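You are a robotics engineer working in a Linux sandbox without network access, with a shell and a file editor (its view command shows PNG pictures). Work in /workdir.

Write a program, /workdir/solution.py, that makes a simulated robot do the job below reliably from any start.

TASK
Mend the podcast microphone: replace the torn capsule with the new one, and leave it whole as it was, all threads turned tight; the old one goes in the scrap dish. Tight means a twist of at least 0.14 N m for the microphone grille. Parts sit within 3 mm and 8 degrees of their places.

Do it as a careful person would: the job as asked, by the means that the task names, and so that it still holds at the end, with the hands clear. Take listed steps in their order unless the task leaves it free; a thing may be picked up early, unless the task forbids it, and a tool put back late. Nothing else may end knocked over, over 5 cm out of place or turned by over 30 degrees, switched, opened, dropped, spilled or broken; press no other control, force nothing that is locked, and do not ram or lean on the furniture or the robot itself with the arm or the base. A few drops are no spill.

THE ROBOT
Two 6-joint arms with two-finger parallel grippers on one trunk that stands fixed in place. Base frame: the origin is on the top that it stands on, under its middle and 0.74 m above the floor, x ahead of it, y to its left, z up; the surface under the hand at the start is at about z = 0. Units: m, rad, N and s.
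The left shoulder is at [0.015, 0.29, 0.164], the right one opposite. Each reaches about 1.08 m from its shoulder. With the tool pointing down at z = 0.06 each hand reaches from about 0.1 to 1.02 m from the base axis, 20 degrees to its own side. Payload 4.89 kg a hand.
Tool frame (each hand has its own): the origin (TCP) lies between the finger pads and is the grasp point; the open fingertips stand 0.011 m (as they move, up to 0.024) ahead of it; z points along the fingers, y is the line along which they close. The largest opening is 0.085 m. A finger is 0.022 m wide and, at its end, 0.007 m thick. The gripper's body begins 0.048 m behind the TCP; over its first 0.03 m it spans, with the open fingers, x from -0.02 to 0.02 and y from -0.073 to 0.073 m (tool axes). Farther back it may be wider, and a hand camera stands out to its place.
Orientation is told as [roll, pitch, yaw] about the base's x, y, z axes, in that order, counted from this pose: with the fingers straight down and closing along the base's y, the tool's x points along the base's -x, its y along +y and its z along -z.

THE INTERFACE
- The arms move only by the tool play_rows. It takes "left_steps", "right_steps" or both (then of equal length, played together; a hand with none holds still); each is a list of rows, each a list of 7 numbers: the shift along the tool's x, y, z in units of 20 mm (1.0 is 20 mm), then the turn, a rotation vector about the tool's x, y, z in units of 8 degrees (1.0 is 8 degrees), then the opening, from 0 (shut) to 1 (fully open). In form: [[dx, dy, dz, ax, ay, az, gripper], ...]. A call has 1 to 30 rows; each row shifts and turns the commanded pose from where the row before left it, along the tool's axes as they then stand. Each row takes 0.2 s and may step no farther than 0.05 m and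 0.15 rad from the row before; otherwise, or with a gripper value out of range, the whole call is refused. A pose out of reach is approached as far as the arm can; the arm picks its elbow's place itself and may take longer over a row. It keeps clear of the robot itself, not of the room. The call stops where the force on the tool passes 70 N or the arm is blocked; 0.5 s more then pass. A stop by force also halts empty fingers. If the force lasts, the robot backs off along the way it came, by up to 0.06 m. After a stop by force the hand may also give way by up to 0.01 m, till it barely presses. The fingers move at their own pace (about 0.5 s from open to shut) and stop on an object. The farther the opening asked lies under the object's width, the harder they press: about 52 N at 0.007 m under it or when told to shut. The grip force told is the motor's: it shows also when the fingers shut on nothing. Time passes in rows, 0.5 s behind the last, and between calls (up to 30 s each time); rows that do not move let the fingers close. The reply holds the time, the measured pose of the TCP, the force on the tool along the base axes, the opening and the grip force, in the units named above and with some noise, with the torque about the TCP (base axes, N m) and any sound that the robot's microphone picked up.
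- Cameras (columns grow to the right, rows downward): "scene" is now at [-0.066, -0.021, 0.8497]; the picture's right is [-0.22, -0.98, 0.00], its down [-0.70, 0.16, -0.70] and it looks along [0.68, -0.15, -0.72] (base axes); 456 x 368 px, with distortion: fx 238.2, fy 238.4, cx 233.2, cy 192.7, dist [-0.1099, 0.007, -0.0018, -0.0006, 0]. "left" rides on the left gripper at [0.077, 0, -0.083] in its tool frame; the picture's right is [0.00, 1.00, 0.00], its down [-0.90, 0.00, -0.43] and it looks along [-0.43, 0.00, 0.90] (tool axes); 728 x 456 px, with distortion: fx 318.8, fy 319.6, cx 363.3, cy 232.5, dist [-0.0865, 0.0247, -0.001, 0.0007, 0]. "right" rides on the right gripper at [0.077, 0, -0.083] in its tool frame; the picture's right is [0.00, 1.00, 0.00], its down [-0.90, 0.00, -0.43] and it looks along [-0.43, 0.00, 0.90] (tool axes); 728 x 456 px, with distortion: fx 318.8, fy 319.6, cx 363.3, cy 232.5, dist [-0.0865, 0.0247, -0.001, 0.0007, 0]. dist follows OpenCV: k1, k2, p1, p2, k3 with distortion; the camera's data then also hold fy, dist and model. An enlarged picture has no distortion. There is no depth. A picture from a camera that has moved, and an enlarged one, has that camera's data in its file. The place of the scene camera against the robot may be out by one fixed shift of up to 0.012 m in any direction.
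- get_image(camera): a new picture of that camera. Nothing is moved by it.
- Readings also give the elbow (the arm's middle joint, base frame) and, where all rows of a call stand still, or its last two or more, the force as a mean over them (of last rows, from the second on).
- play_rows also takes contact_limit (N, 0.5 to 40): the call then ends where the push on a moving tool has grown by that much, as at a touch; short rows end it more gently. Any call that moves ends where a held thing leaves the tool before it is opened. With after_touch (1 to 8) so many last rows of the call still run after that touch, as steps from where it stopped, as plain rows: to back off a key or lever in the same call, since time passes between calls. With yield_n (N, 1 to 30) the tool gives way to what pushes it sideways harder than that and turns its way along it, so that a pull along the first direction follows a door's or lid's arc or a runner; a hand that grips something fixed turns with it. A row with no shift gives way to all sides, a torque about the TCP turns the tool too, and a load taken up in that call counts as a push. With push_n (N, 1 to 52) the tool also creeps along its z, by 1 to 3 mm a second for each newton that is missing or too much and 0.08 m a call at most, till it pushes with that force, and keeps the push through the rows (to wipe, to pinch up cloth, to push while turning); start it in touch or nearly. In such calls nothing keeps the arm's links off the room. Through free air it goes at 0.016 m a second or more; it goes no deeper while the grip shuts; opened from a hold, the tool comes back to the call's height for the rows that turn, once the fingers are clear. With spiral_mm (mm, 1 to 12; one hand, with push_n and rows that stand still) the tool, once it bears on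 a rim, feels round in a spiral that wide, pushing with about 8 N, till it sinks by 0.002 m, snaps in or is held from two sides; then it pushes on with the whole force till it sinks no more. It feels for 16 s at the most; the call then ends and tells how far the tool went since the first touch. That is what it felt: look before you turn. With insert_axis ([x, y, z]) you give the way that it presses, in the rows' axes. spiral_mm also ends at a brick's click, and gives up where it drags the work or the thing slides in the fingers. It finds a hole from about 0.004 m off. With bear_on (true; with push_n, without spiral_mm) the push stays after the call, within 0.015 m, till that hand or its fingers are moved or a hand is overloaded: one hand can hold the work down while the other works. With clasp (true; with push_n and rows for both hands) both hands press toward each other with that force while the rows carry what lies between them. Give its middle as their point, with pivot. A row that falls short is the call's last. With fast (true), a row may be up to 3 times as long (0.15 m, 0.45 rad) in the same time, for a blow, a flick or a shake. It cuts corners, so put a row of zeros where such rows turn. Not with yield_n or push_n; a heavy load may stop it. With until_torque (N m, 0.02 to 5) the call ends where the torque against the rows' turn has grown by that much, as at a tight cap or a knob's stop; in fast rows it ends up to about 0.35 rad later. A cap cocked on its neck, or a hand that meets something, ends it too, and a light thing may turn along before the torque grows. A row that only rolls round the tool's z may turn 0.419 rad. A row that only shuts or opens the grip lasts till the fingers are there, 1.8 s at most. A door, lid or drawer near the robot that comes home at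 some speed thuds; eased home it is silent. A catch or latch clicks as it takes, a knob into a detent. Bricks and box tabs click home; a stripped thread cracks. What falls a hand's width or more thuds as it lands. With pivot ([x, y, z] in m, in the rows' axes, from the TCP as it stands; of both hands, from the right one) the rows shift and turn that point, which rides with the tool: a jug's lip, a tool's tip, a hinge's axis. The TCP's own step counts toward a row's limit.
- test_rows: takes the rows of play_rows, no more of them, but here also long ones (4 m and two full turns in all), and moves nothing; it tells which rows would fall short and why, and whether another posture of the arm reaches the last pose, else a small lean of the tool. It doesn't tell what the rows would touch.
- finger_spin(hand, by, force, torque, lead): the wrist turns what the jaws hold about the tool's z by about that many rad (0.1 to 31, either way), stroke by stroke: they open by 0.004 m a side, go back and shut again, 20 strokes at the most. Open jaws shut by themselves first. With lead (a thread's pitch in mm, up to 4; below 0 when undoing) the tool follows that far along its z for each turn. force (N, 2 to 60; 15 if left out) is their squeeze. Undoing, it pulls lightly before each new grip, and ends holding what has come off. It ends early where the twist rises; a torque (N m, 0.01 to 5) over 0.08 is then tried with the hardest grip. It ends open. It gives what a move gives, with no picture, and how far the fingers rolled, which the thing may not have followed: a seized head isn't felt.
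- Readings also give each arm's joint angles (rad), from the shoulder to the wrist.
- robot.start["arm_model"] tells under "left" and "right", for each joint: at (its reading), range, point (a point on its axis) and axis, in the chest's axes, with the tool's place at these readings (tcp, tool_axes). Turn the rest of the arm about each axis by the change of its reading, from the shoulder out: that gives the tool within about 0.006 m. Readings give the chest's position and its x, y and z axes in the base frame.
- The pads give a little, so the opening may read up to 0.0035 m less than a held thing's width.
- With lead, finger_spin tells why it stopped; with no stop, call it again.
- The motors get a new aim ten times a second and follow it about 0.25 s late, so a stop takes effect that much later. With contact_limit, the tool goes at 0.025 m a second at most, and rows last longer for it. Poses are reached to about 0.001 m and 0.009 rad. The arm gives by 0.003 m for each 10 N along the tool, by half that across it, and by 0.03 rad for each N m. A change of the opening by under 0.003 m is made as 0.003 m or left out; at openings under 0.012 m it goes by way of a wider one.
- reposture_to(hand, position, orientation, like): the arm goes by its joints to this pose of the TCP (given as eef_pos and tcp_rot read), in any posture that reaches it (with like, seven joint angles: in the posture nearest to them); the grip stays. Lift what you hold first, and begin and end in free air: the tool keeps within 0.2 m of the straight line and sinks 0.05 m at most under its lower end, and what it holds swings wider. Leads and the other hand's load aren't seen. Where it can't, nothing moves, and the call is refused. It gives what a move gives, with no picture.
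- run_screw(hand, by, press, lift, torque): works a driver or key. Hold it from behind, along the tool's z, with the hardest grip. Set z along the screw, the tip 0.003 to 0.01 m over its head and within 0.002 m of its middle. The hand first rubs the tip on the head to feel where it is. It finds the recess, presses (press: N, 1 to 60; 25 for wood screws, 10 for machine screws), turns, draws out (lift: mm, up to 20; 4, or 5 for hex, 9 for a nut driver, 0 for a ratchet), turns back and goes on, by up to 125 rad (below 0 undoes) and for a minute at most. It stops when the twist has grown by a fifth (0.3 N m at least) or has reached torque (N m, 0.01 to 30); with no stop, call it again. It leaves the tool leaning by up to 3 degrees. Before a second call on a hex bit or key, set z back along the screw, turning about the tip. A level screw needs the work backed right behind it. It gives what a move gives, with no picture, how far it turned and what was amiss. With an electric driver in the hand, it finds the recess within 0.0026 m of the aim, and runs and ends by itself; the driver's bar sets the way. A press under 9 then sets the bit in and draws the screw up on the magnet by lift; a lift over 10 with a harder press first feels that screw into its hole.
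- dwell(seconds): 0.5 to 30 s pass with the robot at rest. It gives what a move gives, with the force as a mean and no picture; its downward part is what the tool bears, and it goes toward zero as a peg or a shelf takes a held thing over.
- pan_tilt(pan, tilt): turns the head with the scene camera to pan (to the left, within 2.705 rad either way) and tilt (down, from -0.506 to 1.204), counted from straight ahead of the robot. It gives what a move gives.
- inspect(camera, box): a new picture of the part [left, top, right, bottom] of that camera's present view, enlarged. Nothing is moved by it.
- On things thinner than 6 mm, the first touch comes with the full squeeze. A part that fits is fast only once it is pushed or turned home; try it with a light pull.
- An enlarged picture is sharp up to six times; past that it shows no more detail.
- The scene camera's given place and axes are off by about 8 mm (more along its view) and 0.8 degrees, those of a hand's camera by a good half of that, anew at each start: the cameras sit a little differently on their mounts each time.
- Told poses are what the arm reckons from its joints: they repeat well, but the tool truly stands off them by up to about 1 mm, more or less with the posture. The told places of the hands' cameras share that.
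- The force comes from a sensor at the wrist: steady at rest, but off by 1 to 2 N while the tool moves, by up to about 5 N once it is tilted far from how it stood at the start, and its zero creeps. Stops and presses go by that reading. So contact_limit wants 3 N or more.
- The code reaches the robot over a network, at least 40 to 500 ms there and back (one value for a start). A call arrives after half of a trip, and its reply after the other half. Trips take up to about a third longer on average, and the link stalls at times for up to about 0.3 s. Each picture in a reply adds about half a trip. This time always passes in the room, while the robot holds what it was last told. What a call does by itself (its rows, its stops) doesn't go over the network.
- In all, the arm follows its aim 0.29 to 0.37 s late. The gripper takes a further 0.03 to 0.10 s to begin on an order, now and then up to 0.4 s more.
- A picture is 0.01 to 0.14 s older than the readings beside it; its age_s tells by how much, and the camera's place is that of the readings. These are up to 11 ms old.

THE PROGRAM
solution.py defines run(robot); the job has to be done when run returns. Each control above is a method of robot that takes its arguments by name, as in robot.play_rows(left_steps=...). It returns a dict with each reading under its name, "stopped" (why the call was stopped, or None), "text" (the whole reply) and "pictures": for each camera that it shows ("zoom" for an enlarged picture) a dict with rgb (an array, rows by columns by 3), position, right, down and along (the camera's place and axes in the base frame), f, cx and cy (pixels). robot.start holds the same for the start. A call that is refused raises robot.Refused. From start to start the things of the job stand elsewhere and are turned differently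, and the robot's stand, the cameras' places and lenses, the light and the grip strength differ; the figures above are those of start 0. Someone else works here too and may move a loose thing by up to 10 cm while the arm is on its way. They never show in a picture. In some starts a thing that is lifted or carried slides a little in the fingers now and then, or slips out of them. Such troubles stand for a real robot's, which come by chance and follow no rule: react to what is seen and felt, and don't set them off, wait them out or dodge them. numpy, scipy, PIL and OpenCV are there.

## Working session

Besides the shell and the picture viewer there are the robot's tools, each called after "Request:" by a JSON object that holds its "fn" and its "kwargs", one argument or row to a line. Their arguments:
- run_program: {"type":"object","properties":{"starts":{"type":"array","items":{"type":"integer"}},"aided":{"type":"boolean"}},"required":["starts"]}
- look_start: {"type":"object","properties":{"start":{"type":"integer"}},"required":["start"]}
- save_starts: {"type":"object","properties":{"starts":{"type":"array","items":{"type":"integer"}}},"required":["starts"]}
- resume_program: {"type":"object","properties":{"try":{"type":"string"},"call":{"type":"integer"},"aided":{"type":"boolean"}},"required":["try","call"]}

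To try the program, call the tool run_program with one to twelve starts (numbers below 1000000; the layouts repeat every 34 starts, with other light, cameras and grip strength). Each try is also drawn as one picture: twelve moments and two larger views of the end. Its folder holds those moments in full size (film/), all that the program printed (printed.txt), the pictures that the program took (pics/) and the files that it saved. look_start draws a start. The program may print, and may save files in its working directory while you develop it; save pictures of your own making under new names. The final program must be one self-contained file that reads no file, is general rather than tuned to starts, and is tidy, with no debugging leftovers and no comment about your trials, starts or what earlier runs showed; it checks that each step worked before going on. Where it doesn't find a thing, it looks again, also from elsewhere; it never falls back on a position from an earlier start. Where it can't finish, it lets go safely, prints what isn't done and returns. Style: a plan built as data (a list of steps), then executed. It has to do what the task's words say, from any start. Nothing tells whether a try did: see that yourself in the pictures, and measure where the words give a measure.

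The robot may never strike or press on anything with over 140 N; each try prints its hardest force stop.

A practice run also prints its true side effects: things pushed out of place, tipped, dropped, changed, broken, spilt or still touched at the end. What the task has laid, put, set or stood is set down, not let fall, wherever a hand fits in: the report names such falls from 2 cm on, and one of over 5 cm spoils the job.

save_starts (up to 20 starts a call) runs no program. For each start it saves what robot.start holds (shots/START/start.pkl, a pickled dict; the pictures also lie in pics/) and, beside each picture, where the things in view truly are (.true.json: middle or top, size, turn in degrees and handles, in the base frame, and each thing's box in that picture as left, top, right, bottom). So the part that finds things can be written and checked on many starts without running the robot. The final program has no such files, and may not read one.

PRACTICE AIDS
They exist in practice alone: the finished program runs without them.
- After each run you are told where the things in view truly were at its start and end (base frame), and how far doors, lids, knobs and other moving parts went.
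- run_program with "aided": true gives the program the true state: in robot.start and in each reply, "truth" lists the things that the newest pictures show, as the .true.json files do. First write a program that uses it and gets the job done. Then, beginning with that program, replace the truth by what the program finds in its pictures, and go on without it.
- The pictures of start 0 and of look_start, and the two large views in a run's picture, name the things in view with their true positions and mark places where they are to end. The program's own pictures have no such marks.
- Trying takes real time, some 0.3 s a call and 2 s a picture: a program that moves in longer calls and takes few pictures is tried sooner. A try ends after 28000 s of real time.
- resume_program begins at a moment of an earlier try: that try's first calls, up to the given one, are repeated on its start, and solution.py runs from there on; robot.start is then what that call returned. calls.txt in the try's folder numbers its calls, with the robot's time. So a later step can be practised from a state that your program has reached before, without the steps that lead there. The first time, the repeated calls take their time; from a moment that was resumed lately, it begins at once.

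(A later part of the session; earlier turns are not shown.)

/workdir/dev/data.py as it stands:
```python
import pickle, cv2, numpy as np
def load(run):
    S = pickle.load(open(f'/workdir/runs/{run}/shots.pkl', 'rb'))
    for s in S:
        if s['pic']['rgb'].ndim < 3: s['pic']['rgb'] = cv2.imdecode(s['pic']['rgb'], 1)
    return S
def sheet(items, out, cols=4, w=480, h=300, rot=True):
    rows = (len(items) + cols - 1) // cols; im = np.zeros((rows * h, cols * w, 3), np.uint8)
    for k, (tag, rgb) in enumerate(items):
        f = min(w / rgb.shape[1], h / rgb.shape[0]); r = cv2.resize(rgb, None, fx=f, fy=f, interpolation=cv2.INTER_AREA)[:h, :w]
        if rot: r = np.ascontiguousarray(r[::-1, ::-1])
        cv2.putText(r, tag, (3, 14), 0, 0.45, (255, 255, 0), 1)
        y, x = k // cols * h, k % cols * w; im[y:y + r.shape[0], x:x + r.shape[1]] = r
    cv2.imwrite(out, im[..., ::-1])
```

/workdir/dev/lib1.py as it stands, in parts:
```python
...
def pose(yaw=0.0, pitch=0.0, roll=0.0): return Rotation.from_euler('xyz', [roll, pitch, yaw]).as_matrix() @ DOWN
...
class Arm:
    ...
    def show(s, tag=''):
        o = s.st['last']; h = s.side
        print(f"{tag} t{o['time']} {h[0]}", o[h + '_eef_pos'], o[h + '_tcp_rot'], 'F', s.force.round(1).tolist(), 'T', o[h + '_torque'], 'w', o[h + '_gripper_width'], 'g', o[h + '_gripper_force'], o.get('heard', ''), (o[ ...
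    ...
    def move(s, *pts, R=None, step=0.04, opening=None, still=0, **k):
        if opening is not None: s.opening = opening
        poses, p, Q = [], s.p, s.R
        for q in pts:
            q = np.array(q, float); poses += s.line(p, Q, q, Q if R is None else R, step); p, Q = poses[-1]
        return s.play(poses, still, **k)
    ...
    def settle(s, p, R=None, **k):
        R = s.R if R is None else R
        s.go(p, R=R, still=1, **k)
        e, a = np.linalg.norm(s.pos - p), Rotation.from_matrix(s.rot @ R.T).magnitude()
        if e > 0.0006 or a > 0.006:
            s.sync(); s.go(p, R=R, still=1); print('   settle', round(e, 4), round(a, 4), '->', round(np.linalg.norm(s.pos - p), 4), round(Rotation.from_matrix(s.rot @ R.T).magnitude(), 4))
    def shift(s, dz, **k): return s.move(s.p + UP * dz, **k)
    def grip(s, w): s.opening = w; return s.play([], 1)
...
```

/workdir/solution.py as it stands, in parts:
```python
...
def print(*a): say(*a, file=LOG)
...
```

Request:
{"fn": "run_program", "kwargs": {
  "starts": [0,4,5,7,8,9,10,11,12,24,40,57],
  "aided": true
}}

```text
start 0: the program ran to its end; ended at 393 s after 253 calls; force stops 0; side effects: none; picture: runs/019_start0/film.png
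truly, at the start (base frame, m): foam windscreen middle [0.59, -0.065, 0.164], turned 90.0 degrees; new capsule middle [0.62, 0.135, 0.045], turned 90.0 degrees; microphone grille middle [0.59, -0.065, 0.153], turned 90.0 degrees; scrap dish top [0.61, -0.265, 0.014], turned 90.0 degrees; scrap dish middle [0.61, -0.265, 0.021], turned 90.0 degrees; podcast microphone middle [0.59, -0.065, 0.074], turned 90.0 degrees; podcast microphone tray middle [0.52, -0.065, 0.016], turned 90.0 degrees
truly, at the end (base frame, m): foam windscreen middle [0.59, -0.064, 0.164], turned 89.0 degrees; new capsule middle [0.589, -0.064, 0.151], turned 92.0 degrees; microphone grille middle [0.589, -0.064, 0.153], turned 102.0 degrees; torn capsule middle [0.612, -0.264, 0.02], turned -155.0 degrees; scrap dish top [0.61, -0.265, 0.014], turned 90.0 degrees; podcast microphone middle [0.589, -0.064, 0.074], turned 92.0 degrees; podcast microphone tray middle [0.52, -0.065, 0.016], turned 90.0 degrees; scrap dish middle [0.61, -0.265, 0.021], turned 90.0 degrees; microphone leaflet middle [0.205, -0.119, 0.133], turned 85.0 degrees
EVENTS []

start 4: the program ran to its end; ended at 333 s after 256 calls; force stops 0; side effects: none; picture: runs/019_start4/film.png
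truly, at the start (base frame, m): foam windscreen middle [0.59, -0.015, 0.164], turned 90.0 degrees; new capsule middle [0.62, 0.185, 0.045], turned 90.0 degrees; microphone grille middle [0.59, -0.015, 0.153], turned 90.0 degrees; scrap dish top [0.61, -0.215, 0.014], turned 90.0 degrees; scrap dish middle [0.61, -0.215, 0.021], turned 90.0 degrees; podcast microphone middle [0.59, -0.015, 0.074], turned 90.0 degrees
truly, at the end (base frame, m): foam windscreen middle [0.584, -0.015, 0.205], turned 89.0 degrees; new capsule middle [0.589, -0.015, 0.151], turned 91.0 degrees; microphone grille middle [0.589, -0.015, 0.153], turned 102.0 degrees; torn capsule middle [0.608, -0.211, 0.02], turned -159.0 degrees; scrap dish top [0.61, -0.215, 0.014], turned 90.0 degrees; podcast microphone middle [0.589, -0.015, 0.074], turned 91.0 degrees; podcast microphone tray middle [0.52, -0.015, 0.016], turned 90.0 degrees; scrap dish middle [0.61, -0.215, 0.021], turned 90.0 degrees; microphone leaflet middle [0.209, 0.037, 0.133], turned 90.0 degrees
EVENTS []

start 5: the program ran to its end; ended at 444 s after 254 calls; force stops 0; side effects: none; picture: runs/019_start5/film.png
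truly, at the start (base frame, m): foam windscreen middle [0.59, -0.015, 0.164], turned 90.0 degrees; new capsule middle [0.62, 0.185, 0.045], turned 90.0 degrees; microphone grille middle [0.59, -0.015, 0.153], turned 90.0 degrees; scrap dish top [0.61, -0.215, 0.014], turned 90.0 degrees; scrap dish middle [0.61, -0.215, 0.021], turned 90.0 degrees; podcast microphone middle [0.59, -0.015, 0.074], turned 90.0 degrees; podcast microphone tray middle [0.52, -0.015, 0.016], turned 90.0 degrees
truly, at the end (base frame, m): foam windscreen middle [0.588, -0.015, 0.164], turned 90.0 degrees; new capsule middle [0.588, -0.015, 0.151], turned 91.0 degrees; microphone grille middle [0.588, -0.015, 0.153], turned 106.0 degrees; torn capsule middle [0.611, -0.215, 0.02], turned -155.0 degrees; scrap dish top [0.61, -0.215, 0.014], turned 90.0 degrees; podcast microphone middle [0.588, -0.015, 0.074], turned 91.0 degrees; podcast microphone tray middle [0.52, -0.015, 0.016], turned 90.0 degrees; scrap dish middle [0.61, -0.215, 0.021], turned 90.0 degrees; microphone leaflet middle [0.18, -0.014, 0.133], turned 90.0 degrees
EVENTS []

start 7: the program ran to its end; ended at 394 s after 256 calls; force stops 0; side effects: none; picture: runs/019_start7/film.png
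truly, at the start (base frame, m): foam windscreen middle [0.59, 0.035, 0.164], turned 90.0 degrees; new capsule middle [0.62, 0.235, 0.045], turned 90.0 degrees; microphone grille middle [0.59, 0.035, 0.153], turned 90.0 degrees; scrap dish top [0.61, -0.165, 0.014], turned 90.0 degrees; scrap dish middle [0.61, -0.165, 0.021], turned 90.0 degrees; podcast microphone middle [0.59, 0.035, 0.074], turned 90.0 degrees; podcast microphone tray middle [0.52, 0.035, 0.016], turned 90.0 degrees
truly, at the end (base frame, m): foam windscreen middle [0.59, 0.035, 0.164], turned 102.0 degrees; new capsule middle [0.589, 0.035, 0.151], turned 91.0 degrees; microphone grille middle [0.589, 0.035, 0.153], turned 103.0 degrees; torn capsule middle [0.61, -0.161, 0.02], turned -144.0 degrees; scrap dish top [0.61, -0.165, 0.014], turned 90.0 degrees; podcast microphone middle [0.589, 0.035, 0.074], turned 91.0 degrees; podcast microphone tray middle [0.52, 0.035, 0.016], turned 90.0 degrees; scrap dish middle [0.61, -0.165, 0.021], turned 90.0 degrees; microphone leaflet middle [0.204, -0.089, 0.133], turned 98.0 degrees
EVENTS []

start 8: the program ran to its end; ended at 360 s after 254 calls; force stops 0; side effects: none; picture: runs/019_start8/film.png
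truly, at the start (base frame, m): foam windscreen middle [0.59, -0.015, 0.164], turned 90.0 degrees; new capsule middle [0.62, 0.185, 0.045], turned 90.0 degrees; microphone grille middle [0.59, -0.015, 0.153], turned 90.0 degrees; scrap dish top [0.61, -0.215, 0.014], turned 90.0 degrees; podcast microphone middle [0.59, -0.015, 0.074], turned 90.0 degrees; scrap dish middle [0.61, -0.215, 0.021], turned 90.0 degrees; podcast microphone tray middle [0.52, -0.015, 0.016], turned 90.0 degrees; reel deck zero button middle [0.592, -0.675, 0.154], slid to -0.0 (shut 0.0, open 0.002); reel deck stop button middle [0.634, -0.675, 0.154], slid to -0.0 (shut 0.0, open 0.002); reel deck play button middle [0.676, -0.675, 0.154], slid to -0.0 (shut 0.0, open 0.002)
truly, at the end (base frame, m): foam windscreen middle [0.59, -0.014, 0.164], turned 91.0 degrees; new capsule middle [0.59, -0.014, 0.151], turned 92.0 degrees; microphone grille middle [0.59, -0.014, 0.153], turned 103.0 degrees; torn capsule middle [0.611, -0.214, 0.02], turned -133.0 degrees; scrap dish top [0.61, -0.215, 0.014], turned 90.0 degrees; podcast microphone middle [0.59, -0.014, 0.074], turned 92.0 degrees; podcast microphone tray middle [0.52, -0.015, 0.016], turned 90.0 degrees; scrap dish middle [0.61, -0.215, 0.021], turned 90.0 degrees; microphone leaflet middle [0.218, -0.081, 0.133], turned 90.0 degrees
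truly, parts that move: reel deck zero button slides from 0 (shut) to 2 (open) mm: -0 at the start, -0 to -0 on the way, -0 at the end; reel deck stop button slides from 0 (shut) to 2 (open) mm: -0 at the start, -0 to -0 on the way, -0 at the end; reel deck play button slides from 0 (shut) to 2 (open) mm: -0 at the start, -0 to -0 on the way, -0 at the end
EVENTS []

start 9: the program ran to its end; ended at 435 s after 255 calls; force stops 0; side effects: none; picture: runs/019_start9/film.png
truly, at the start (base frame, m): foam windscreen middle [0.59, -0.015, 0.164], turned 90.0 degrees; new capsule middle [0.62, 0.185, 0.045], turned 90.0 degrees; microphone grille middle [0.59, -0.015, 0.153], turned 90.0 degrees; scrap dish top [0.61, -0.215, 0.014], turned 90.0 degrees; scrap dish middle [0.61, -0.215, 0.021], turned 90.0 degrees; podcast microphone middle [0.59, -0.015, 0.074], turned 90.0 degrees; podcast microphone tray middle [0.52, -0.015, 0.016], turned 90.0 degrees
truly, at the end (base frame, m): foam windscreen middle [0.59, -0.014, 0.164], turned 100.0 degrees; new capsule middle [0.59, -0.014, 0.151], turned 91.0 degrees; microphone grille middle [0.59, -0.014, 0.153], turned 101.0 degrees; torn capsule middle [0.609, -0.212, 0.02], turned -155.0 degrees; scrap dish top [0.61, -0.215, 0.014], turned 90.0 degrees; podcast microphone middle [0.59, -0.014, 0.074], turned 91.0 degrees; podcast microphone tray middle [0.52, -0.015, 0.016], turned 90.0 degrees; scrap dish middle [0.61, -0.215, 0.021], turned 90.0 degrees; microphone leaflet middle [0.173, -0.079, 0.133], turned 93.0 degrees
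EVENTS []

start 10: the program ran to its end; ended at 474 s after 261 calls; force stops 0; side effects: none; picture: runs/019_start10/film.png
truly, at the start (base frame, m): foam windscreen middle [0.59, -0.015, 0.164], turned 90.0 degrees; new capsule middle [0.62, 0.185, 0.045], turned 90.0 degrees; microphone grille middle [0.59, -0.015, 0.153], turned 90.0 degrees; scrap dish top [0.61, -0.215, 0.014], turned 90.0 degrees; podcast microphone middle [0.59, -0.015, 0.074], turned 90.0 degrees; podcast microphone tray middle [0.52, -0.015, 0.016], turned 90.0 degrees; scrap dish middle [0.61, -0.215, 0.021], turned 90.0 degrees
truly, at the end (base frame, m): foam windscreen middle [0.588, -0.013, 0.164], turned 83.0 degrees; new capsule middle [0.589, -0.013, 0.151], turned 92.0 degrees; microphone grille middle [0.589, -0.013, 0.153], turned 107.0 degrees; torn capsule middle [0.608, -0.211, 0.02], turned -154.0 degrees; scrap dish top [0.61, -0.215, 0.014], turned 90.0 degrees; podcast microphone middle [0.589, -0.013, 0.074], turned 92.0 degrees; podcast microphone tray middle [0.52, -0.015, 0.016], turned 90.0 degrees; scrap dish middle [0.61, -0.215, 0.021], turned 90.0 degrees; microphone leaflet middle [0.203, -0.052, 0.133], turned 95.0 degrees
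EVENTS []

start 11: the program ran to its end; ended at 394 s after 251 calls; force stops 0; side effects: none; picture: runs/019_start11/film.png
truly, at the start (base frame, m): foam windscreen middle [0.59, 0.035, 0.164], turned 90.0 degrees; new capsule middle [0.62, 0.235, 0.045], turned 90.0 degrees; microphone grille middle [0.59, 0.035, 0.153], turned 90.0 degrees; scrap dish top [0.61, -0.165, 0.014], turned 90.0 degrees; scrap dish middle [0.61, -0.165, 0.021], turned 90.0 degrees; podcast microphone middle [0.59, 0.035, 0.074], turned 90.0 degrees; podcast microphone tray middle [0.52, 0.035, 0.016], turned 90.0 degrees
truly, at the end (base frame, m): foam windscreen middle [0.588, 0.036, 0.164], turned 103.0 degrees; new capsule middle [0.588, 0.036, 0.151], turned 90.0 degrees; microphone grille middle [0.588, 0.036, 0.153], turned 105.0 degrees; torn capsule middle [0.615, -0.168, 0.02], turned -151.0 degrees; scrap dish top [0.61, -0.165, 0.014], turned 90.0 degrees; podcast microphone middle [0.588, 0.036, 0.074], turned 90.0 degrees; podcast microphone tray middle [0.52, 0.035, 0.016], turned 90.0 degrees; scrap dish middle [0.61, -0.165, 0.021], turned 90.0 degrees; microphone leaflet middle [0.189, -0.034, 0.133], turned 84.0 degrees
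EVENTS []

start 12: the program ran to its end; ended at 390 s after 273 calls; force stops 0; side effects: none; picture: runs/019_start12/film.png
truly, at the start (base frame, m): foam windscreen middle [0.59, 0.035, 0.164], turned 90.0 degrees; new capsule middle [0.62, 0.235, 0.045], turned 90.0 degrees; microphone grille middle [0.59, 0.035, 0.153], turned 90.0 degrees; scrap dish top [0.61, -0.165, 0.014], turned 90.0 degrees; scrap dish middle [0.61, -0.165, 0.021], turned 90.0 degrees; podcast microphone middle [0.59, 0.035, 0.074], turned 90.0 degrees; podcast microphone tray middle [0.52, 0.035, 0.016], turned 90.0 degrees
truly, at the end (base frame, m): inner pop screen middle [0.59, 0.036, 0.153], turned 91.0 degrees; foam windscreen middle [0.59, 0.036, 0.164], turned 101.0 degrees; microphone grille middle [0.59, 0.036, 0.153], turned 104.0 degrees; torn capsule middle [0.611, -0.161, 0.02], turned -149.0 degrees; scrap dish top [0.61, -0.165, 0.014], turned 90.0 degrees; podcast microphone middle [0.59, 0.036, 0.074], turned 91.0 degrees; podcast microphone tray middle [0.52, 0.035, 0.016], turned 90.0 degrees; scrap dish middle [0.61, -0.165, 0.021], turned 90.0 degrees; microphone leaflet middle [0.217, 0.022, 0.133], turned 95.0 degrees
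EVENTS [('put_on', 'microphone grille', 274.3, [0.478, -0.017, 0.189], [0.479, -0.018, 0.043], 0)]

start 24: the program ran to its end; ended at 336 s after 258 calls; force stops 0; side effects: none; picture: runs/019_start24/film.png
truly, at the start (base frame, m): foam windscreen middle [0.54, -0.065, 0.164], turned 90.0 degrees; new capsule middle [0.57, 0.135, 0.045], turned 90.0 degrees; microphone grille middle [0.54, -0.065, 0.153], turned 90.0 degrees; scrap dish top [0.56, -0.265, 0.014], turned 90.0 degrees; scrap dish middle [0.56, -0.265, 0.021], turned 90.0 degrees; podcast microphone middle [0.54, -0.065, 0.074], turned 90.0 degrees; podcast microphone tray middle [0.47, -0.065, 0.016], turned 90.0 degrees; microphone leaflet middle [0.182, 0.019, 0.133], turned 91.0 degrees
truly, at the end (base frame, m): foam windscreen middle [0.538, -0.065, 0.164], turned 89.0 degrees; new capsule middle [0.539, -0.065, 0.151], turned 91.0 degrees; microphone grille middle [0.539, -0.065, 0.153], turned 102.0 degrees; torn capsule middle [0.559, -0.262, 0.02], turned -155.0 degrees; scrap dish top [0.56, -0.265, 0.014], turned 90.0 degrees; podcast microphone middle [0.539, -0.065, 0.074], turned 90.0 degrees; podcast microphone tray middle [0.47, -0.065, 0.016], turned 90.0 degrees; scrap dish middle [0.56, -0.265, 0.021], turned 90.0 degrees; microphone leaflet middle [0.184, 0.019, 0.133], turned 91.0 degrees
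EVENTS []

start 40: the program ran to its end; ended at 464 s after 261 calls; force stops 0; side effects: none; picture: runs/019_start40/film.png
truly, at the start (base frame, m): foam windscreen middle [0.59, -0.115, 0.164], turned 90.0 degrees; new capsule middle [0.62, 0.085, 0.045], turned 90.0 degrees; microphone grille middle [0.59, -0.115, 0.153], turned 90.0 degrees; scrap dish top [0.61, -0.315, 0.014], turned 90.0 degrees; microphone leaflet middle [0.194, -0.111, 0.133], turned 81.0 degrees; podcast microphone middle [0.59, -0.115, 0.074], turned 90.0 degrees; podcast microphone tray middle [0.52, -0.115, 0.016], turned 90.0 degrees; scrap dish middle [0.61, -0.315, 0.021], turned 90.0 degrees
truly, at the end (base frame, m): foam windscreen middle [0.595, -0.114, 0.198], turned 99.0 degrees; new capsule middle [0.591, -0.114, 0.151], turned 92.0 degrees; microphone grille middle [0.591, -0.114, 0.153], turned 99.0 degrees; torn capsule middle [0.61, -0.312, 0.02], turned -152.0 degrees; scrap dish top [0.61, -0.315, 0.014], turned 90.0 degrees; podcast microphone middle [0.591, -0.114, 0.074], turned 92.0 degrees; podcast microphone tray middle [0.52, -0.115, 0.016], turned 90.0 degrees; scrap dish middle [0.61, -0.315, 0.021], turned 90.0 degrees; microphone leaflet middle [0.207, -0.114, 0.133], turned 83.0 degrees
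EVENTS []

start 57: the program ran to its end; ended at 330 s after 258 calls; force stops 0; side effects: none; picture: runs/019_start57/film.png
truly, at the start (base frame, m): foam windscreen middle [0.59, -0.065, 0.164], turned 90.0 degrees; new capsule middle [0.62, 0.135, 0.045], turned 90.0 degrees; microphone grille middle [0.59, -0.065, 0.153], turned 90.0 degrees; scrap dish top [0.61, -0.265, 0.014], turned 90.0 degrees; microphone leaflet middle [0.182, -0.11, 0.133], turned 83.0 degrees; podcast microphone tray middle [0.52, -0.065, 0.016], turned 90.0 degrees; podcast microphone middle [0.59, -0.065, 0.074], turned 90.0 degrees; scrap dish middle [0.61, -0.265, 0.021], turned 90.0 degrees
truly, at the end (base frame, m): foam windscreen middle [0.591, -0.064, 0.164], turned 85.0 degrees; new capsule middle [0.591, -0.064, 0.151], turned 91.0 degrees; microphone grille middle [0.591, -0.064, 0.153], turned 102.0 degrees; torn capsule middle [0.61, -0.261, 0.02], turned -155.0 degrees; scrap dish top [0.61, -0.265, 0.014], turned 90.0 degrees; podcast microphone middle [0.591, -0.064, 0.074], turned 91.0 degrees; podcast microphone tray middle [0.52, -0.065, 0.016], turned 90.0 degrees; scrap dish middle [0.61, -0.265, 0.021], turned 90.0 degrees; microphone leaflet middle [0.191, -0.112, 0.133], turned 85.0 degrees
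EVENTS []
```

```bash
cd /workdir; for n in 4 40; do echo == $n; grep -v settle runs/019_start$n/log.txt | tail -12 | cut -c1-190; done; echo == 12;  grep -v settle runs/019_start12/log.txt | grep -B5 -A6 LOST | cut -c1-190; for n in 0 4 5 7 8 9 10 11 12 24 40 57; do echo -n "$n: "; grep -E "off |held " runs/019_start$n/log.txt | grep truth | grep -E "off (\w+ )+[0-9.]+ (foam|micro|inner)" | sed -E 's/.*\[(.*)\] (.*)/[\1] \2;/' | tr '\n' ' '; echo; done
```

```text
== 4
{'name': 'microphone grille', 'centre': [0.589, -0.015, 0.153], 'size': [0.048, 0.048, 0.066], 'yaw': 102.0, 'tilt': 0, 'foot_top_z': [0.12, 0.186]} 91.0
gripped foam windscreen t319.9 r [0.45, -0.1191, 0.0417] [0.0, -0.007, 0.002] F [-0.6, -0.0, 2.4] T [0.01, 0.03, 0.02] w 0.0445 g 3.5  
      truth carry foam windscreen 323.9 foam windscreen [0.59, -0.016, 0.245] 91.0 0
      truth side foam windscreen 326.5 foam windscreen [0.589, -0.015, 0.225] 90.0 0
aligned foam windscreen t326.5 r [0.5885, -0.0147, 0.2243] [0.0, 0.002, -0.007] F [-0.5, -0.1, 0.1] T [0.03, -0.09, 0.0] w 0.044 g 4.2  
foam on t327.9 r [0.5878, -0.0149, 0.2185] [0.0, 0.002, -0.007] F [0.0, 0.0, 0.6] T [0.01, -0.01, 0.03] w 0.044 g 3.3  
eased t329.0 r [0.5878, -0.0148, 0.2184] [0.0, 0.002, -0.007] F [-0.1, -0.2, 0.6] T [0.03, -0.01, 0.02] w 0.056 g 0.8  
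      truth side foam started 329.0 foam windscreen [0.585, -0.015, 0.214] 91.0 6
foam on t330.4 r [0.5874, -0.0147, 0.214] [0.002, 0.001, -0.007] F [0.3, 0.3, -2.4] T [0.04, -0.11, 0.02] w 0.0587 g 14.5  row 4 (right hand): the force on the tool changed by as muc
      truth side done foam windscreen 332.6 foam windscreen [0.584, -0.015, 0.205] 89.0 10
{'name': 'foam windscreen', 'centre': [0.584, -0.015, 0.205], 'size': [0.06, 0.06, 0.064], 'yaw': 89.0, 'tilt': 10, 'foot_top_z': [0.168, 0.242]} 91.0
EVENTS []
== 40
{'name': 'microphone grille', 'centre': [0.591, -0.114, 0.153], 'size': [0.048, 0.048, 0.066], 'yaw': 99.0, 'tilt': 0, 'foot_top_z': [0.12, 0.186]} 92.0
gripped foam windscreen t443.2 r [0.4512, -0.2202, 0.0416] [0.0, 0.0, -0.002] F [-0.8, -0.3, 1.9] T [0.06, -0.02, 0.01] w 0.0429 g 3.9  
      truth carry foam windscreen 448.0 foam windscreen [0.59, -0.114, 0.245] 92.0 0
      truth side foam windscreen 451.9 foam windscreen [0.591, -0.114, 0.224] 92.0 0
aligned foam windscreen t451.9 r [0.5918, -0.1137, 0.2235] [0.0, 0.0, -0.002] F [-0.1, 0.1, 0.0] T [-0.01, -0.01, -0.02] w 0.0429 g 3.4  
foam on t454.8 r [0.5916, -0.1137, 0.2181] [0.0, 0.0, -0.002] F [-0.1, -0.1, 0.1] T [0.02, -0.03, -0.01] w 0.0429 g 3.8  
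eased t456.3 r [0.5915, -0.1137, 0.2182] [0.0, 0.0, 0.007] F [-0.2, -0.1, -0.1] T [0.03, -0.06, -0.01] w 0.0568 g 1.1  
      truth side foam started 456.3 foam windscreen [0.594, -0.114, 0.214] 98.0 1
foam on t459.0 r [0.592, -0.1137, 0.2062] [-0.002, -0.002, 0.007] F [-1.2, -0.7, -0.1] T [0.11, -0.14, -0.03] w 0.0573 g 6.5  row 5 (right hand): the force on the tool changed by as muc
      truth side done foam windscreen 462.1 foam windscreen [0.595, -0.114, 0.198] 99.0 9
{'name': 'foam windscreen', 'centre': [0.595, -0.114, 0.198], 'size': [0.06, 0.06, 0.064], 'yaw': 99.0, 'tilt': 9, 'foot_top_z': [0.161, 0.235]} 92.0
EVENTS []
== 12
      truth side done inner pop screen 260.4 inner pop screen [0.59, 0.036, 0.153] 91.0 0
{'name': 'inner pop screen', 'centre': [0.59, 0.036, 0.153], 'size': [0.038, 0.038, 0.05], 'yaw': 91.0, 'tilt': 0, 'foot_top_z': [0.128, 0.178]} 92.0
      truth fetch microphone grille 265.4 microphone grille [0.478, -0.016, 0.043] 104.0 0
gripped microphone grille t272.5 r [0.4787, -0.0168, 0.0551] [-0.004, -0.005, 0.003] F [-0.6, 0.1, 0.7] T [0.0, -0.07, 0.0] w 0.0467 g 23.4  
STOP t274.3 r [0.4779, -0.0167, 0.1891] [-0.002, -0.009, 0.003] F [-0.4, 0.1, -1.0] T [-0.03, -0.07, -0.04] w 0.0421 g 0.1  row 6 (right hand): the held thing left the tool; the comma
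LOST microphone grille t274.3 r [0.4779, -0.0167, 0.1891] [-0.002, -0.009, 0.003] F [-0.4, 0.1, -1.0] T [-0.03, -0.07, -0.04] w 0.0421 g 0.1  row 6 (right hand): the held thing left the tool
      truth lost 278.4 foam windscreen [0.442, -0.072, 0.042] 97.0 0
      truth lost 278.4 microphone grille [0.479, -0.018, 0.043] 100.0 0
gripped microphone grille t286.4 r [0.4791, -0.0179, 0.0549] [0.0, 0.002, -0.003] F [-0.3, -0.1, 1.1] T [0.01, 0.01, 0.0] w 0.0467 g 24.2  
      truth carry microphone grille 290.5 microphone grille [0.59, 0.035, 0.233] 100.0 0
      truth side microphone grille 293.2 microphone grille [0.59, 0.036, 0.216] 100.0 0
aligned microphone grille t293.2 r [0.5909, 0.0362, 0.2284] [0.0, 0.002, -0.003] F [0.1, 0.4, -0.2] T [-0.07, 0.02, 0.01] w 0.0467 g 24.1  
0: [0.591, -0.065, 0.218] 91.0 0; [0.59, -0.066, 0.153] 91.0 0; [0.59, -0.065, 0.226] -87.0 0; [0.589, -0.065, 0.211] 91.0 0; 
4: [0.59, -0.015, 0.232] 91.0 2; [0.589, -0.016, 0.153] 90.0 0; [0.589, -0.015, 0.225] -88.0 0; [0.589, -0.015, 0.212] 90.0 0; 
5: [0.591, -0.015, 0.233] 91.0 1; [0.589, -0.016, 0.153] 90.0 0; [0.589, -0.016, 0.225] -87.0 0; [0.588, -0.016, 0.211] 90.0 0; 
7: [0.59, 0.035, 0.228] 93.0 0; [0.589, 0.034, 0.153] 91.0 0; [0.589, 0.034, 0.226] -86.0 0; [0.589, 0.034, 0.212] 91.0 1; 
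8: [0.59, -0.015, 0.229] 91.0 0; [0.589, -0.015, 0.153] 91.0 0; [0.589, -0.015, 0.226] -88.0 0; [0.588, -0.015, 0.211] 90.0 0; 
9: [0.591, -0.015, 0.234] 92.0 1; [0.589, -0.016, 0.153] 91.0 0; [0.589, -0.016, 0.225] -88.0 0; [0.589, -0.016, 0.211] 91.0 0; 
10: [0.59, -0.015, 0.229] 91.0 0; [0.589, -0.016, 0.153] 90.0 0; [0.589, -0.016, 0.225] -90.0 0; [0.588, -0.016, 0.211] 90.0 0; 
11: [0.59, 0.035, 0.227] 95.0 0; [0.588, 0.035, 0.153] 90.0 0; [0.587, 0.035, 0.153] 90.0 0; [0.588, 0.036, 0.226] -87.0 0; [0.587, 0.035, 0.211] 90.0 0; 
12: [0.59, 0.035, 0.229] 90.0 0; [0.589, 0.035, 0.153] 90.0 0; [0.591, 0.035, 0.22] -84.0 1; [0.589, 0.035, 0.211] 90.0 0; 
24: [0.539, -0.065, 0.228] 90.0 0; [0.539, -0.066, 0.153] 90.0 0; [0.539, -0.066, 0.226] -86.0 0; [0.538, -0.065, 0.211] 90.0 0; 
40: [0.589, -0.116, 0.229] 91.0 0; [0.589, -0.116, 0.153] 90.0 0; [0.59, -0.116, 0.225] -88.0 0; [0.589, -0.116, 0.211] 91.0 0; 
57: [0.59, -0.064, 0.234] 90.0 0; [0.59, -0.065, 0.153] 90.0 0; [0.59, -0.065, 0.226] -88.0 2; [0.589, -0.065, 0.21] 90.0 0; 
```

```bash
cd /workdir; cat > /tmp/v.py <<'EOF'
import sys; sys.path.insert(0,'/workdir/dev')
from data import *
it=[]
for r in ('019_start4','019_start40','019_start5'):
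    S=load(r)
    it+=[(r[4:]+' '+s['tag'],s['pic']['rgb']) for s in S if s['tag'] in('side foam windscreen','own foam windscreen','side foam started','side done foam windscreen')]
sheet(it,'/tmp/s.png',4,480,300)
EOF
python /tmp/v.py; grep -E "truth" runs/019_start12/log.txt | grep -E "grille|foam" | cut -c1-150 | head -20
```

```text
      truth start 0.0 foam windscreen [0.59, 0.035, 0.164] 90.0 0
      truth start 0.0 microphone grille [0.59, 0.035, 0.153] 90.0 0
      truth off foam windscreen 52.1 foam windscreen [0.59, 0.035, 0.229] 90.0 0
      truth held foam windscreen 56.5 foam windscreen [0.451, -0.071, 0.059] 90.0 0
      truth scene take_off 64.4 foam windscreen [0.45, -0.071, 0.042] 90.0 0
      truth off microphone grille 113.4 inner pop screen [0.589, 0.035, 0.153] 90.0 0
      truth off microphone grille 113.4 microphone grille [0.591, 0.035, 0.22] -84.0 1
      truth held microphone grille 120.9 microphone grille [0.449, 0.035, 0.064] 101.0 1
      truth scene take_off 127.9 microphone grille [0.449, 0.035, 0.043] 101.0 0
      truth fetch microphone grille 265.4 microphone grille [0.478, -0.016, 0.043] 104.0 0
      truth lost 278.4 foam windscreen [0.442, -0.072, 0.042] 97.0 0
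      truth lost 278.4 microphone grille [0.479, -0.018, 0.043] 100.0 0
      truth carry microphone grille 290.5 microphone grille [0.59, 0.035, 0.233] 100.0 0
      truth side microphone grille 293.2 microphone grille [0.59, 0.036, 0.216] 100.0 0
      truth side grille on 297.4 microphone grille [0.59, 0.036, 0.156] 100.0 0
      truth side done microphone grille 363.7 microphone grille [0.59, 0.036, 0.153] 104.0 0
      truth carry foam windscreen 377.5 foam windscreen [0.59, 0.036, 0.244] 100.0 0
      truth side foam windscreen 380.5 foam windscreen [0.59, 0.036, 0.225] 100.0 1
      truth side foam started 383.7 foam windscreen [0.591, 0.036, 0.212] 103.0 1
      truth side done foam windscreen 389.9 foam windscreen [0.59, 0.036, 0.164] 101.0 0
```

View /tmp/s.png

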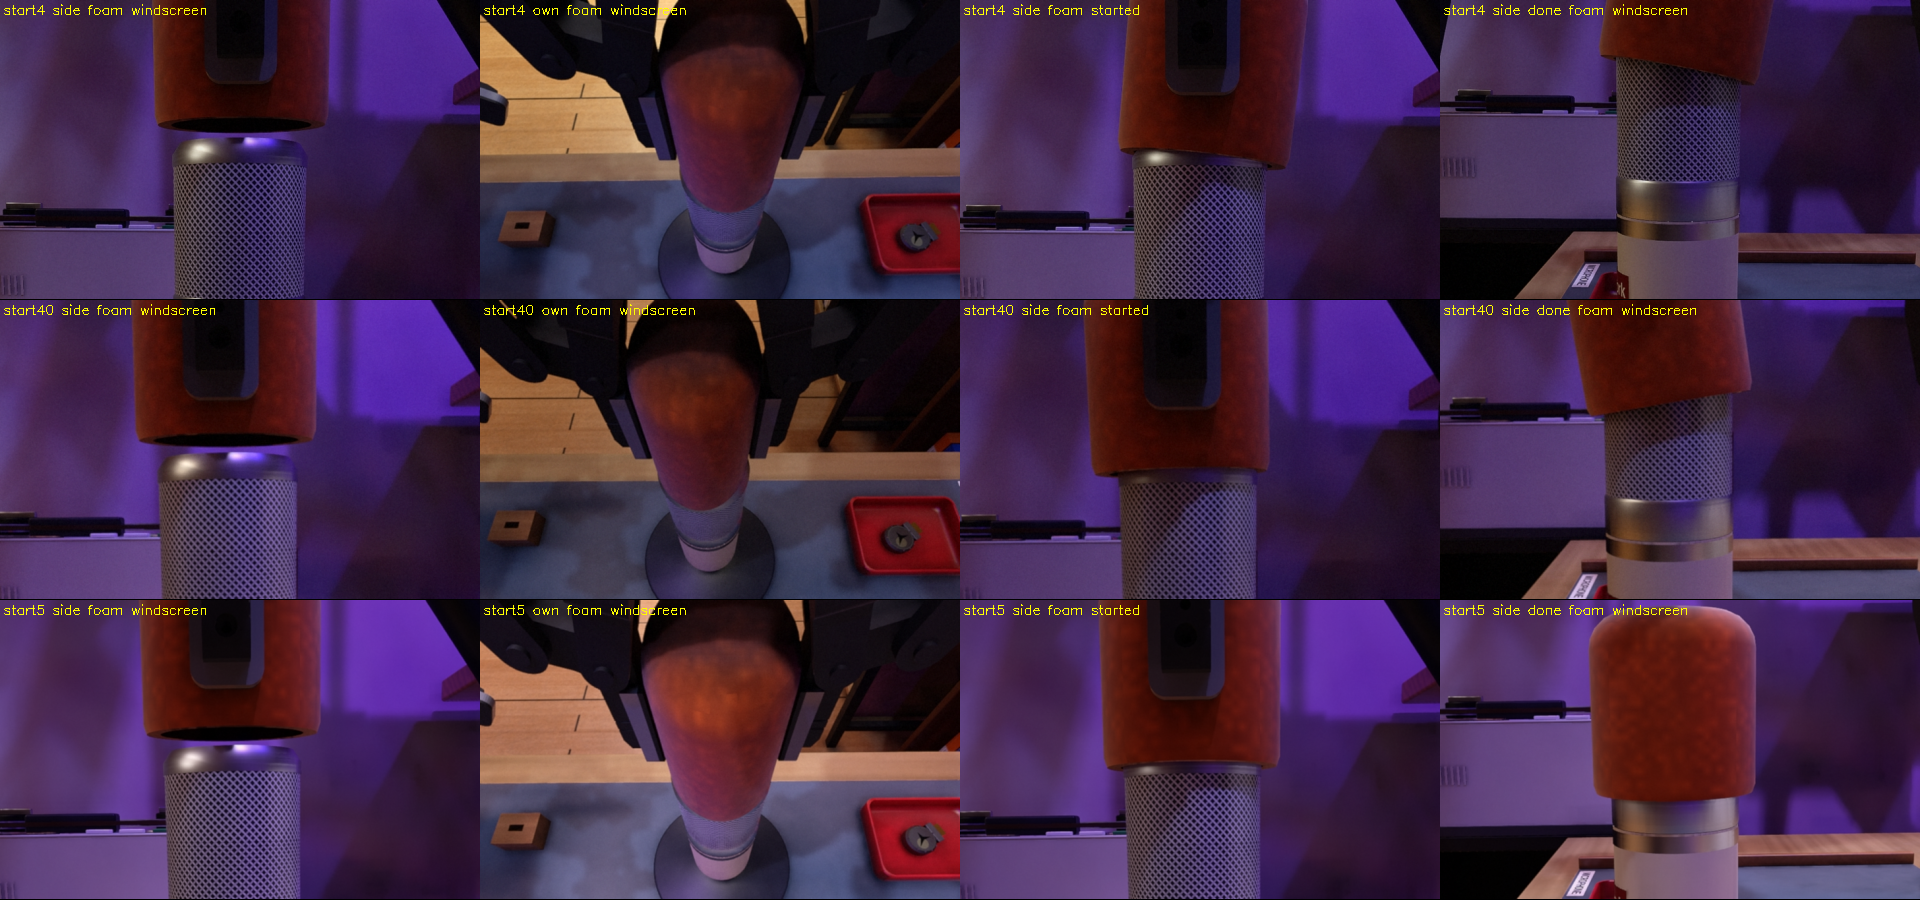

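```bash
cd /workdir; tail -26 runs/019_start4/calls.txt | tr '\n' ';'; echo; tail -26 runs/019_start40/calls.txt | tr '\n' ';'; cat > dev/f2.py <<'EOF'
def run(robot):
    st = {'robot': robot, 'last': robot.start}
    R, L = Arm(st, 'right'), Arm(st, 'left'); K = {}
    def tr(tag, cam='left'):
        o = robot.get_image(camera=cam)
        for t in o['truth']:
            K[t['name']] = t
            if 'foam' in t['name']: print('   ', tag, t['centre'], t['yaw'], t['tilt'], t.get('foot_top_z'))
    tr('a'); tr('a', 'right')
    M = np.array(K['podcast microphone']['centre']) * FLAT
    F = lambda: np.array(K['foam windscreen']['centre']) * FLAT
    R.opening = 0.076; R.settle(F() + UP * 0.041, pose())
    for k, dx in enumerate((0, 0.002, -0.003)):
        if k == 0: R.grip(0.0565); R.show('grip')
        else:
            R.settle(M + UP * 0.163); R.grip(0.0565); R.show('grip')
            R.move(M + UP * 0.2, step=0.005); R.show('pull')
        for i in range(4):
            s = R.move(R.p * FLAT + UP * 0.245, step=0.02); R.show('up')
            if not s: break
        for i in range(4):
            s = R.move(M + UP * 0.245, step=0.02); R.show('over')
            if not s: break
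        tr('carry')
        R.settle(R.pos + M + [dx, dx / 2, 0] - F() + UP * (0.19 - K['foam windscreen']['foot_top_z'][0])); tr('aligned')
        for i in range(4):
            R.shift(-0.005 if i < 3 else -0.043, step=0.005, still=2); R.show('down'); tr('b')
        R.grip(0.076); tr('open')
EOF
cat dev/lib1.py dev/f2.py > solution.py; grep -n -E "fetch foam|gripped foam|side done micro" runs/019_start4/log.txt runs/019_start40/log.txt | cut -c1-120
```

```text
231 309.9 s play_rows;232 311.0 s play_rows;233 312.3 s play_rows;234 312.4 s inspect;235 312.5 s get_image;236 314.2 s play_rows;237 316.0 s play_rows;238 317.1 s play_rows;239 317.2 s inspect;240 318.7 s play_rows;241 319.9 s play_rows;242 322.0 s play_rows;243 323.9 s play_rows;244 324.0 s get_image;245 325.4 s play_rows;246 326.5 s play_rows;247 326.6 s inspect;248 326.7 s inspect;249 327.9 s play_rows;250 329.0 s play_rows;251 329.1 s inspect;252 330.4 s play_rows;253 331.5 s play_rows;254 332.6 s play_rows;255 332.7 s inspect;256 332.9 s get_image;
236 428.5 s play_rows;237 429.9 s play_rows;238 431.5 s play_rows;239 433.1 s play_rows;240 433.6 s inspect;241 434.4 s get_image;242 436.9 s play_rows;243 439.0 s play_rows;244 439.5 s inspect;245 441.6 s play_rows;246 443.2 s play_rows;247 445.7 s play_rows;248 448.0 s play_rows;249 448.5 s get_image;250 450.4 s play_rows;251 451.9 s play_rows;252 452.4 s inspect;253 453.1 s inspect;254 454.8 s play_rows;255 456.3 s play_rows;256 456.9 s inspect;257 459.0 s play_rows;258 460.5 s play_rows;259 462.1 s play_rows;260 462.5 s inspect;261 463.2 s get_image;runs/019_start4/log.txt:102:      truth side done microphone grille 312.3 microphone grille [0.589, -0.015, 0.153] 102.0
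runs/019_start4/log.txt:105:gripped foam windscreen t319.9 r [0.45, -0.1191, 0.0417] [0.0, -0.007, 0.002] F [-0.6, -0.0,
runs/019_start40/log.txt:109:      truth side done microphone grille 433.1 microphone grille [0.591, -0.114, 0.153] 99.0
runs/019_start40/log.txt:111:gripped foam windscreen t443.2 r [0.4512, -0.2202, 0.0416] [0.0, 0.0, -0.002] F [-0.8, -0.3
```

Request:
{"fn": "resume_program", "kwargs": {
  "try": "runs/019_start4",
  "call": 238,
  "aided": true
}}

```text
start 4: the program ran to its end; ended at 378 s after 59 calls; force stops 0; side effects: none; picture: runs/020_start4/film.png
truly, at the start (base frame, m): foam windscreen middle [0.59, -0.015, 0.164], turned 90.0 degrees; new capsule middle [0.62, 0.185, 0.045], turned 90.0 degrees; microphone grille middle [0.59, -0.015, 0.153], turned 90.0 degrees; scrap dish top [0.61, -0.215, 0.014], turned 90.0 degrees; scrap dish middle [0.61, -0.215, 0.021], turned 90.0 degrees; podcast microphone middle [0.59, -0.015, 0.074], turned 90.0 degrees
truly, at the end (base frame, m): foam windscreen middle [0.589, -0.014, 0.164], turned 104.0 degrees; microphone grille middle [0.59, -0.015, 0.153], turned 103.0 degrees; torn capsule middle [0.608, -0.211, 0.02], turned -159.0 degrees; scrap dish top [0.61, -0.215, 0.014], turned 90.0 degrees; podcast microphone middle [0.59, -0.015, 0.074], turned 93.0 degrees; podcast microphone tray middle [0.52, -0.015, 0.016], turned 90.0 degrees; scrap dish middle [0.61, -0.215, 0.021], turned 90.0 degrees; microphone leaflet middle [0.209, 0.037, 0.133], turned 90.0 degrees
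[0.0, 0.4, 0.3] T [-0.04, -0.01, 0.01] w 0.0565 g 1.5  
over t348.4 r [0.5895, -0.0149, 0.2476] [0.0, -0.001, 0.003] F [0.4, 0.5, 0.3] T [-0.08, 0.03, 0.01] w 0.0565 g 1.0  
    carry [0.589, -0.014, 0.214] 99.0 1 [0.181, 0.247]
    aligned [0.591, -0.015, 0.222] 99.0 1 [0.19, 0.255]
down t351.3 r [0.5912, -0.0148, 0.2515] [0.0, -0.001, 0.003] F [-0.2, 0.2, 0.4] T [-0.03, -0.03, 0.01] w 0.056 g 0.9  
    b [0.591, -0.015, 0.215] 99.0 1 [0.183, 0.248]
down t352.9 r [0.5913, -0.0147, 0.2464] [-0.002, -0.001, 0.005] F [-0.3, 0.0, 2.5] T [-0.06, -0.09, 0.06] w 0.0575 g 6.4  
    b [0.59, -0.015, 0.211] 100.0 2 [0.177, 0.244]
down t354.6 r [0.5911, -0.0145, 0.2418] [0.0, -0.001, 0.005] F [-0.2, 0.3, 3.8] T [-0.05, -0.04, 0.02] w 0.0575 g 6.5  
    b [0.59, -0.014, 0.207] 100.0 3 [0.173, 0.241]
down t355.9 r [0.5915, -0.0143, 0.2309] [0.0, 0.0, 0.003] F [-0.4, 1.5, -6.7] T [-0.01, -0.06, 0.01] w 0.0573 g 5.5  row 4 (right hand): the held thing left the tool; the comma
    b [0.59, -0.014, 0.201] 101.0 2 [0.168, 0.235]
    open [0.589, -0.014, 0.164] 106.0 0 [0.132, 0.196]
   settle 0.0028 0.003 -> 0.0001 0.003
grip t361.1 r [0.589, -0.0142, 0.1637] [0.002, -0.002, 0.007] F [-0.0, 1.7, 1.1] T [0.09, -0.06, 0.04] w 0.0573 g 6.2  
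pull t363.6 r [0.5894, -0.0145, 0.1993] [0.0, -0.004, 0.005] F [0.3, 1.1, -3.7] T [-0.14, 0.04, -0.04] w 0.0573 g 6.5  
up t364.9 r [0.5893, -0.0153, 0.2455] [0.002, -0.004, 0.005] F [-0.3, -0.1, 0.6] T [0.03, -0.06, -0.01] w 0.056 g 2.0  
over t365.9 r [0.5891, -0.0152, 0.245] [0.0, -0.002, 0.005] F [-0.2, -0.0, 0.1] T [0.02, -0.02, -0.01] w 0.056 g 1.5  
    carry [0.59, -0.015, 0.216] 103.0 1 [0.184, 0.249]
   settle 0.0006 0.0028 -> 0.0005 0.0028
    aligned [0.586, -0.016, 0.221] 103.0 1 [0.189, 0.254]
down t369.9 r [0.5851, -0.0163, 0.2461] [0.0, -0.002, -0.003] F [-0.3, 0.0, 0.4] T [0.04, -0.03, 0.01] w 0.056 g 1.3  
    b [0.586, -0.016, 0.216] 103.0 2 [0.183, 0.249]
down t371.5 r [0.5852, -0.016, 0.2419] [0.002, -0.002, -0.003] F [-0.1, 0.3, 2.0] T [0.01, -0.04, 0.01] w 0.0568 g 4.5  
    b [0.587, -0.016, 0.212] 103.0 4 [0.178, 0.247]
down t373.1 r [0.5851, -0.0155, 0.2365] [0.003, -0.003, -0.003] F [-0.1, 0.6, 3.2] T [0.08, -0.06, 0.05] w 0.0573 g 6.3  
    b [0.587, -0.015, 0.208] 103.0 5 [0.173, 0.243]
down t376.1 r [0.5862, -0.0147, 0.1948] [0.007, -0.005, -0.004] F [1.1, 4.9, 4.5] T [0.16, -0.09, 0.02] w 0.0568 g 4.8  
    b [0.589, -0.015, 0.187] 103.0 2 [0.154, 0.22]
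    open [0.589, -0.014, 0.164] 104.0 0 [0.132, 0.196]
```

```bash
cd /workdir; cut -c1-170 runs/020_start4/printed.txt
```

```text
    a [0.45, -0.119, 0.042] 91.0 0 [0.01, 0.074]
    a [0.45, -0.119, 0.042] 91.0 0 [0.01, 0.074]
   settle 0.0013 0.0071 -> 0.0004 0.0022
grip t320.9 r [0.45, -0.1188, 0.0409] [0.0, 0.002, 0.001] F [-0.5, -0.3, 1.0] T [0.03, -0.05, 0.02] w 0.0568 g 1.8  
up t323.8 r [0.4506, -0.1194, 0.2443] [0.002, 0.002, 0.001] F [-0.3, 0.2, 0.1] T [-0.01, -0.05, -0.02] w 0.0568 g 1.1  
over t326.3 r [0.5893, -0.0146, 0.2435] [0.0, 0.003, 0.001] F [-0.3, 0.1, -0.1] T [-0.01, -0.06, 0.0] w 0.0568 g 1.4  
    carry [0.59, -0.015, 0.245] 91.0 0 [0.213, 0.277]
   settle 0.0011 0.0022 -> 0.0003 0.0022
    aligned [0.589, -0.014, 0.222] 91.0 0 [0.19, 0.254]
down t330.3 r [0.5885, -0.0143, 0.2155] [0.0, 0.002, 0.001] F [-0.0, 0.2, 0.3] T [0.0, -0.02, 0.01] w 0.0568 g 1.1  
    b [0.589, -0.014, 0.216] 91.0 0 [0.184, 0.248]
down t332.0 r [0.5885, -0.0147, 0.2108] [0.0, 0.002, 0.001] F [-0.2, -0.2, 2.0] T [-0.02, -0.03, 0.01] w 0.058 g 6.0  
    b [0.588, -0.014, 0.212] 91.0 1 [0.18, 0.245]
down t334.5 r [0.5888, -0.0147, 0.2053] [0.002, 0.002, 0.003] F [-0.2, -0.7, 4.3] T [0.04, -0.03, 0.06] w 0.0585 g 8.1  
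    b [0.589, -0.015, 0.208] 91.0 1 [0.175, 0.241]
down t338.2 r [0.5894, -0.0145, 0.1708] [0.007, -0.014, 0.004] F [1.0, -2.3, 28.8] T [0.0, -0.03, 0.11] w 0.0615 g 27.2  
    b [0.589, -0.015, 0.179] 92.0 0 [0.147, 0.211]
    open [0.589, -0.015, 0.164] 92.0 0 [0.132, 0.196]
grip t343.7 r [0.5891, -0.0146, 0.1634] [0.0, -0.001, 0.005] F [0.2, 0.5, 2.4] T [0.03, 0.1, 0.07] w 0.0585 g 9.9  
pull t346.1 r [0.5887, -0.0147, 0.2013] [-0.002, -0.001, 0.003] F [-1.3, 0.4, -13.0] T [-0.08, -0.03, 0.06] w 0.058 g 10.3  
up t347.5 r [0.5891, -0.0148, 0.251] [0.0, -0.005, 0.003] F [0.0, 0.4, 0.3] T [-0.04, -0.01, 0.01] w 0.0565 g 1.5  
over t348.4 r [0.5895, -0.0149, 0.2476] [0.0, -0.001, 0.003] F [0.4, 0.5, 0.3] T [-0.08, 0.03, 0.01] w 0.0565 g 1.0  
    carry [0.589, -0.014, 0.214] 99.0 1 [0.181, 0.247]
    aligned [0.591, -0.015, 0.222] 99.0 1 [0.19, 0.255]
down t351.3 r [0.5912, -0.0148, 0.2515] [0.0, -0.001, 0.003] F [-0.2, 0.2, 0.4] T [-0.03, -0.03, 0.01] w 0.056 g 0.9  
    b [0.591, -0.015, 0.215] 99.0 1 [0.183, 0.248]
down t352.9 r [0.5913, -0.0147, 0.2464] [-0.002, -0.001, 0.005] F [-0.3, 0.0, 2.5] T [-0.06, -0.09, 0.06] w 0.0575 g 6.4  
    b [0.59, -0.015, 0.211] 100.0 2 [0.177, 0.244]
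down t354.6 r [0.5911, -0.0145, 0.2418] [0.0, -0.001, 0.005] F [-0.2, 0.3, 3.8] T [-0.05, -0.04, 0.02] w 0.0575 g 6.5  
    b [0.59, -0.014, 0.207] 100.0 3 [0.173, 0.241]
down t355.9 r [0.5915, -0.0143, 0.2309] [0.0, 0.0, 0.003] F [-0.4, 1.5, -6.7] T [-0.01, -0.06, 0.01] w 0.0573 g 5.5  row 4 (right hand): the held thing left the tool; the
    b [0.59, -0.014, 0.201] 101.0 2 [0.168, 0.235]
    open [0.589, -0.014, 0.164] 106.0 0 [0.132, 0.196]
   settle 0.0028 0.003 -> 0.0001 0.003
grip t361.1 r [0.589, -0.0142, 0.1637] [0.002, -0.002, 0.007] F [-0.0, 1.7, 1.1] T [0.09, -0.06, 0.04] w 0.0573 g 6.2  
pull t363.6 r [0.5894, -0.0145, 0.1993] [0.0, -0.004, 0.005] F [0.3, 1.1, -3.7] T [-0.14, 0.04, -0.04] w 0.0573 g 6.5  
up t364.9 r [0.5893, -0.0153, 0.2455] [0.002, -0.004, 0.005] F [-0.3, -0.1, 0.6] T [0.03, -0.06, -0.01] w 0.056 g 2.0  
over t365.9 r [0.5891, -0.0152, 0.245] [0.0, -0.002, 0.005] F [-0.2, -0.0, 0.1] T [0.02, -0.02, -0.01] w 0.056 g 1.5  
    carry [0.59, -0.015, 0.216] 103.0 1 [0.184, 0.249]
   settle 0.0006 0.0028 -> 0.0005 0.0028
    aligned [0.586, -0.016, 0.221] 103.0 1 [0.189, 0.254]
down t369.9 r [0.5851, -0.0163, 0.2461] [0.0, -0.002, -0.003] F [-0.3, 0.0, 0.4] T [0.04, -0.03, 0.01] w 0.056 g 1.3  
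    b [0.586, -0.016, 0.216] 103.0 2 [0.183, 0.249]
down t371.5 r [0.5852, -0.016, 0.2419] [0.002, -0.002, -0.003] F [-0.1, 0.3, 2.0] T [0.01, -0.04, 0.01] w 0.0568 g 4.5  
    b [0.587, -0.016, 0.212] 103.0 4 [0.178, 0.247]
down t373.1 r [0.5851, -0.0155, 0.2365] [0.003, -0.003, -0.003] F [-0.1, 0.6, 3.2] T [0.08, -0.06, 0.05] w 0.0573 g 6.3  
    b [0.587, -0.015, 0.208] 103.0 5 [0.173, 0.243]
down t376.1 r [0.5862, -0.0147, 0.1948] [0.007, -0.005, -0.004] F [1.1, 4.9, 4.5] T [0.16, -0.09, 0.02] w 0.0568 g 4.8  
    b [0.589, -0.015, 0.187] 103.0 2 [0.154, 0.22]
    open [0.589, -0.014, 0.164] 104.0 0 [0.132, 0.196]
```

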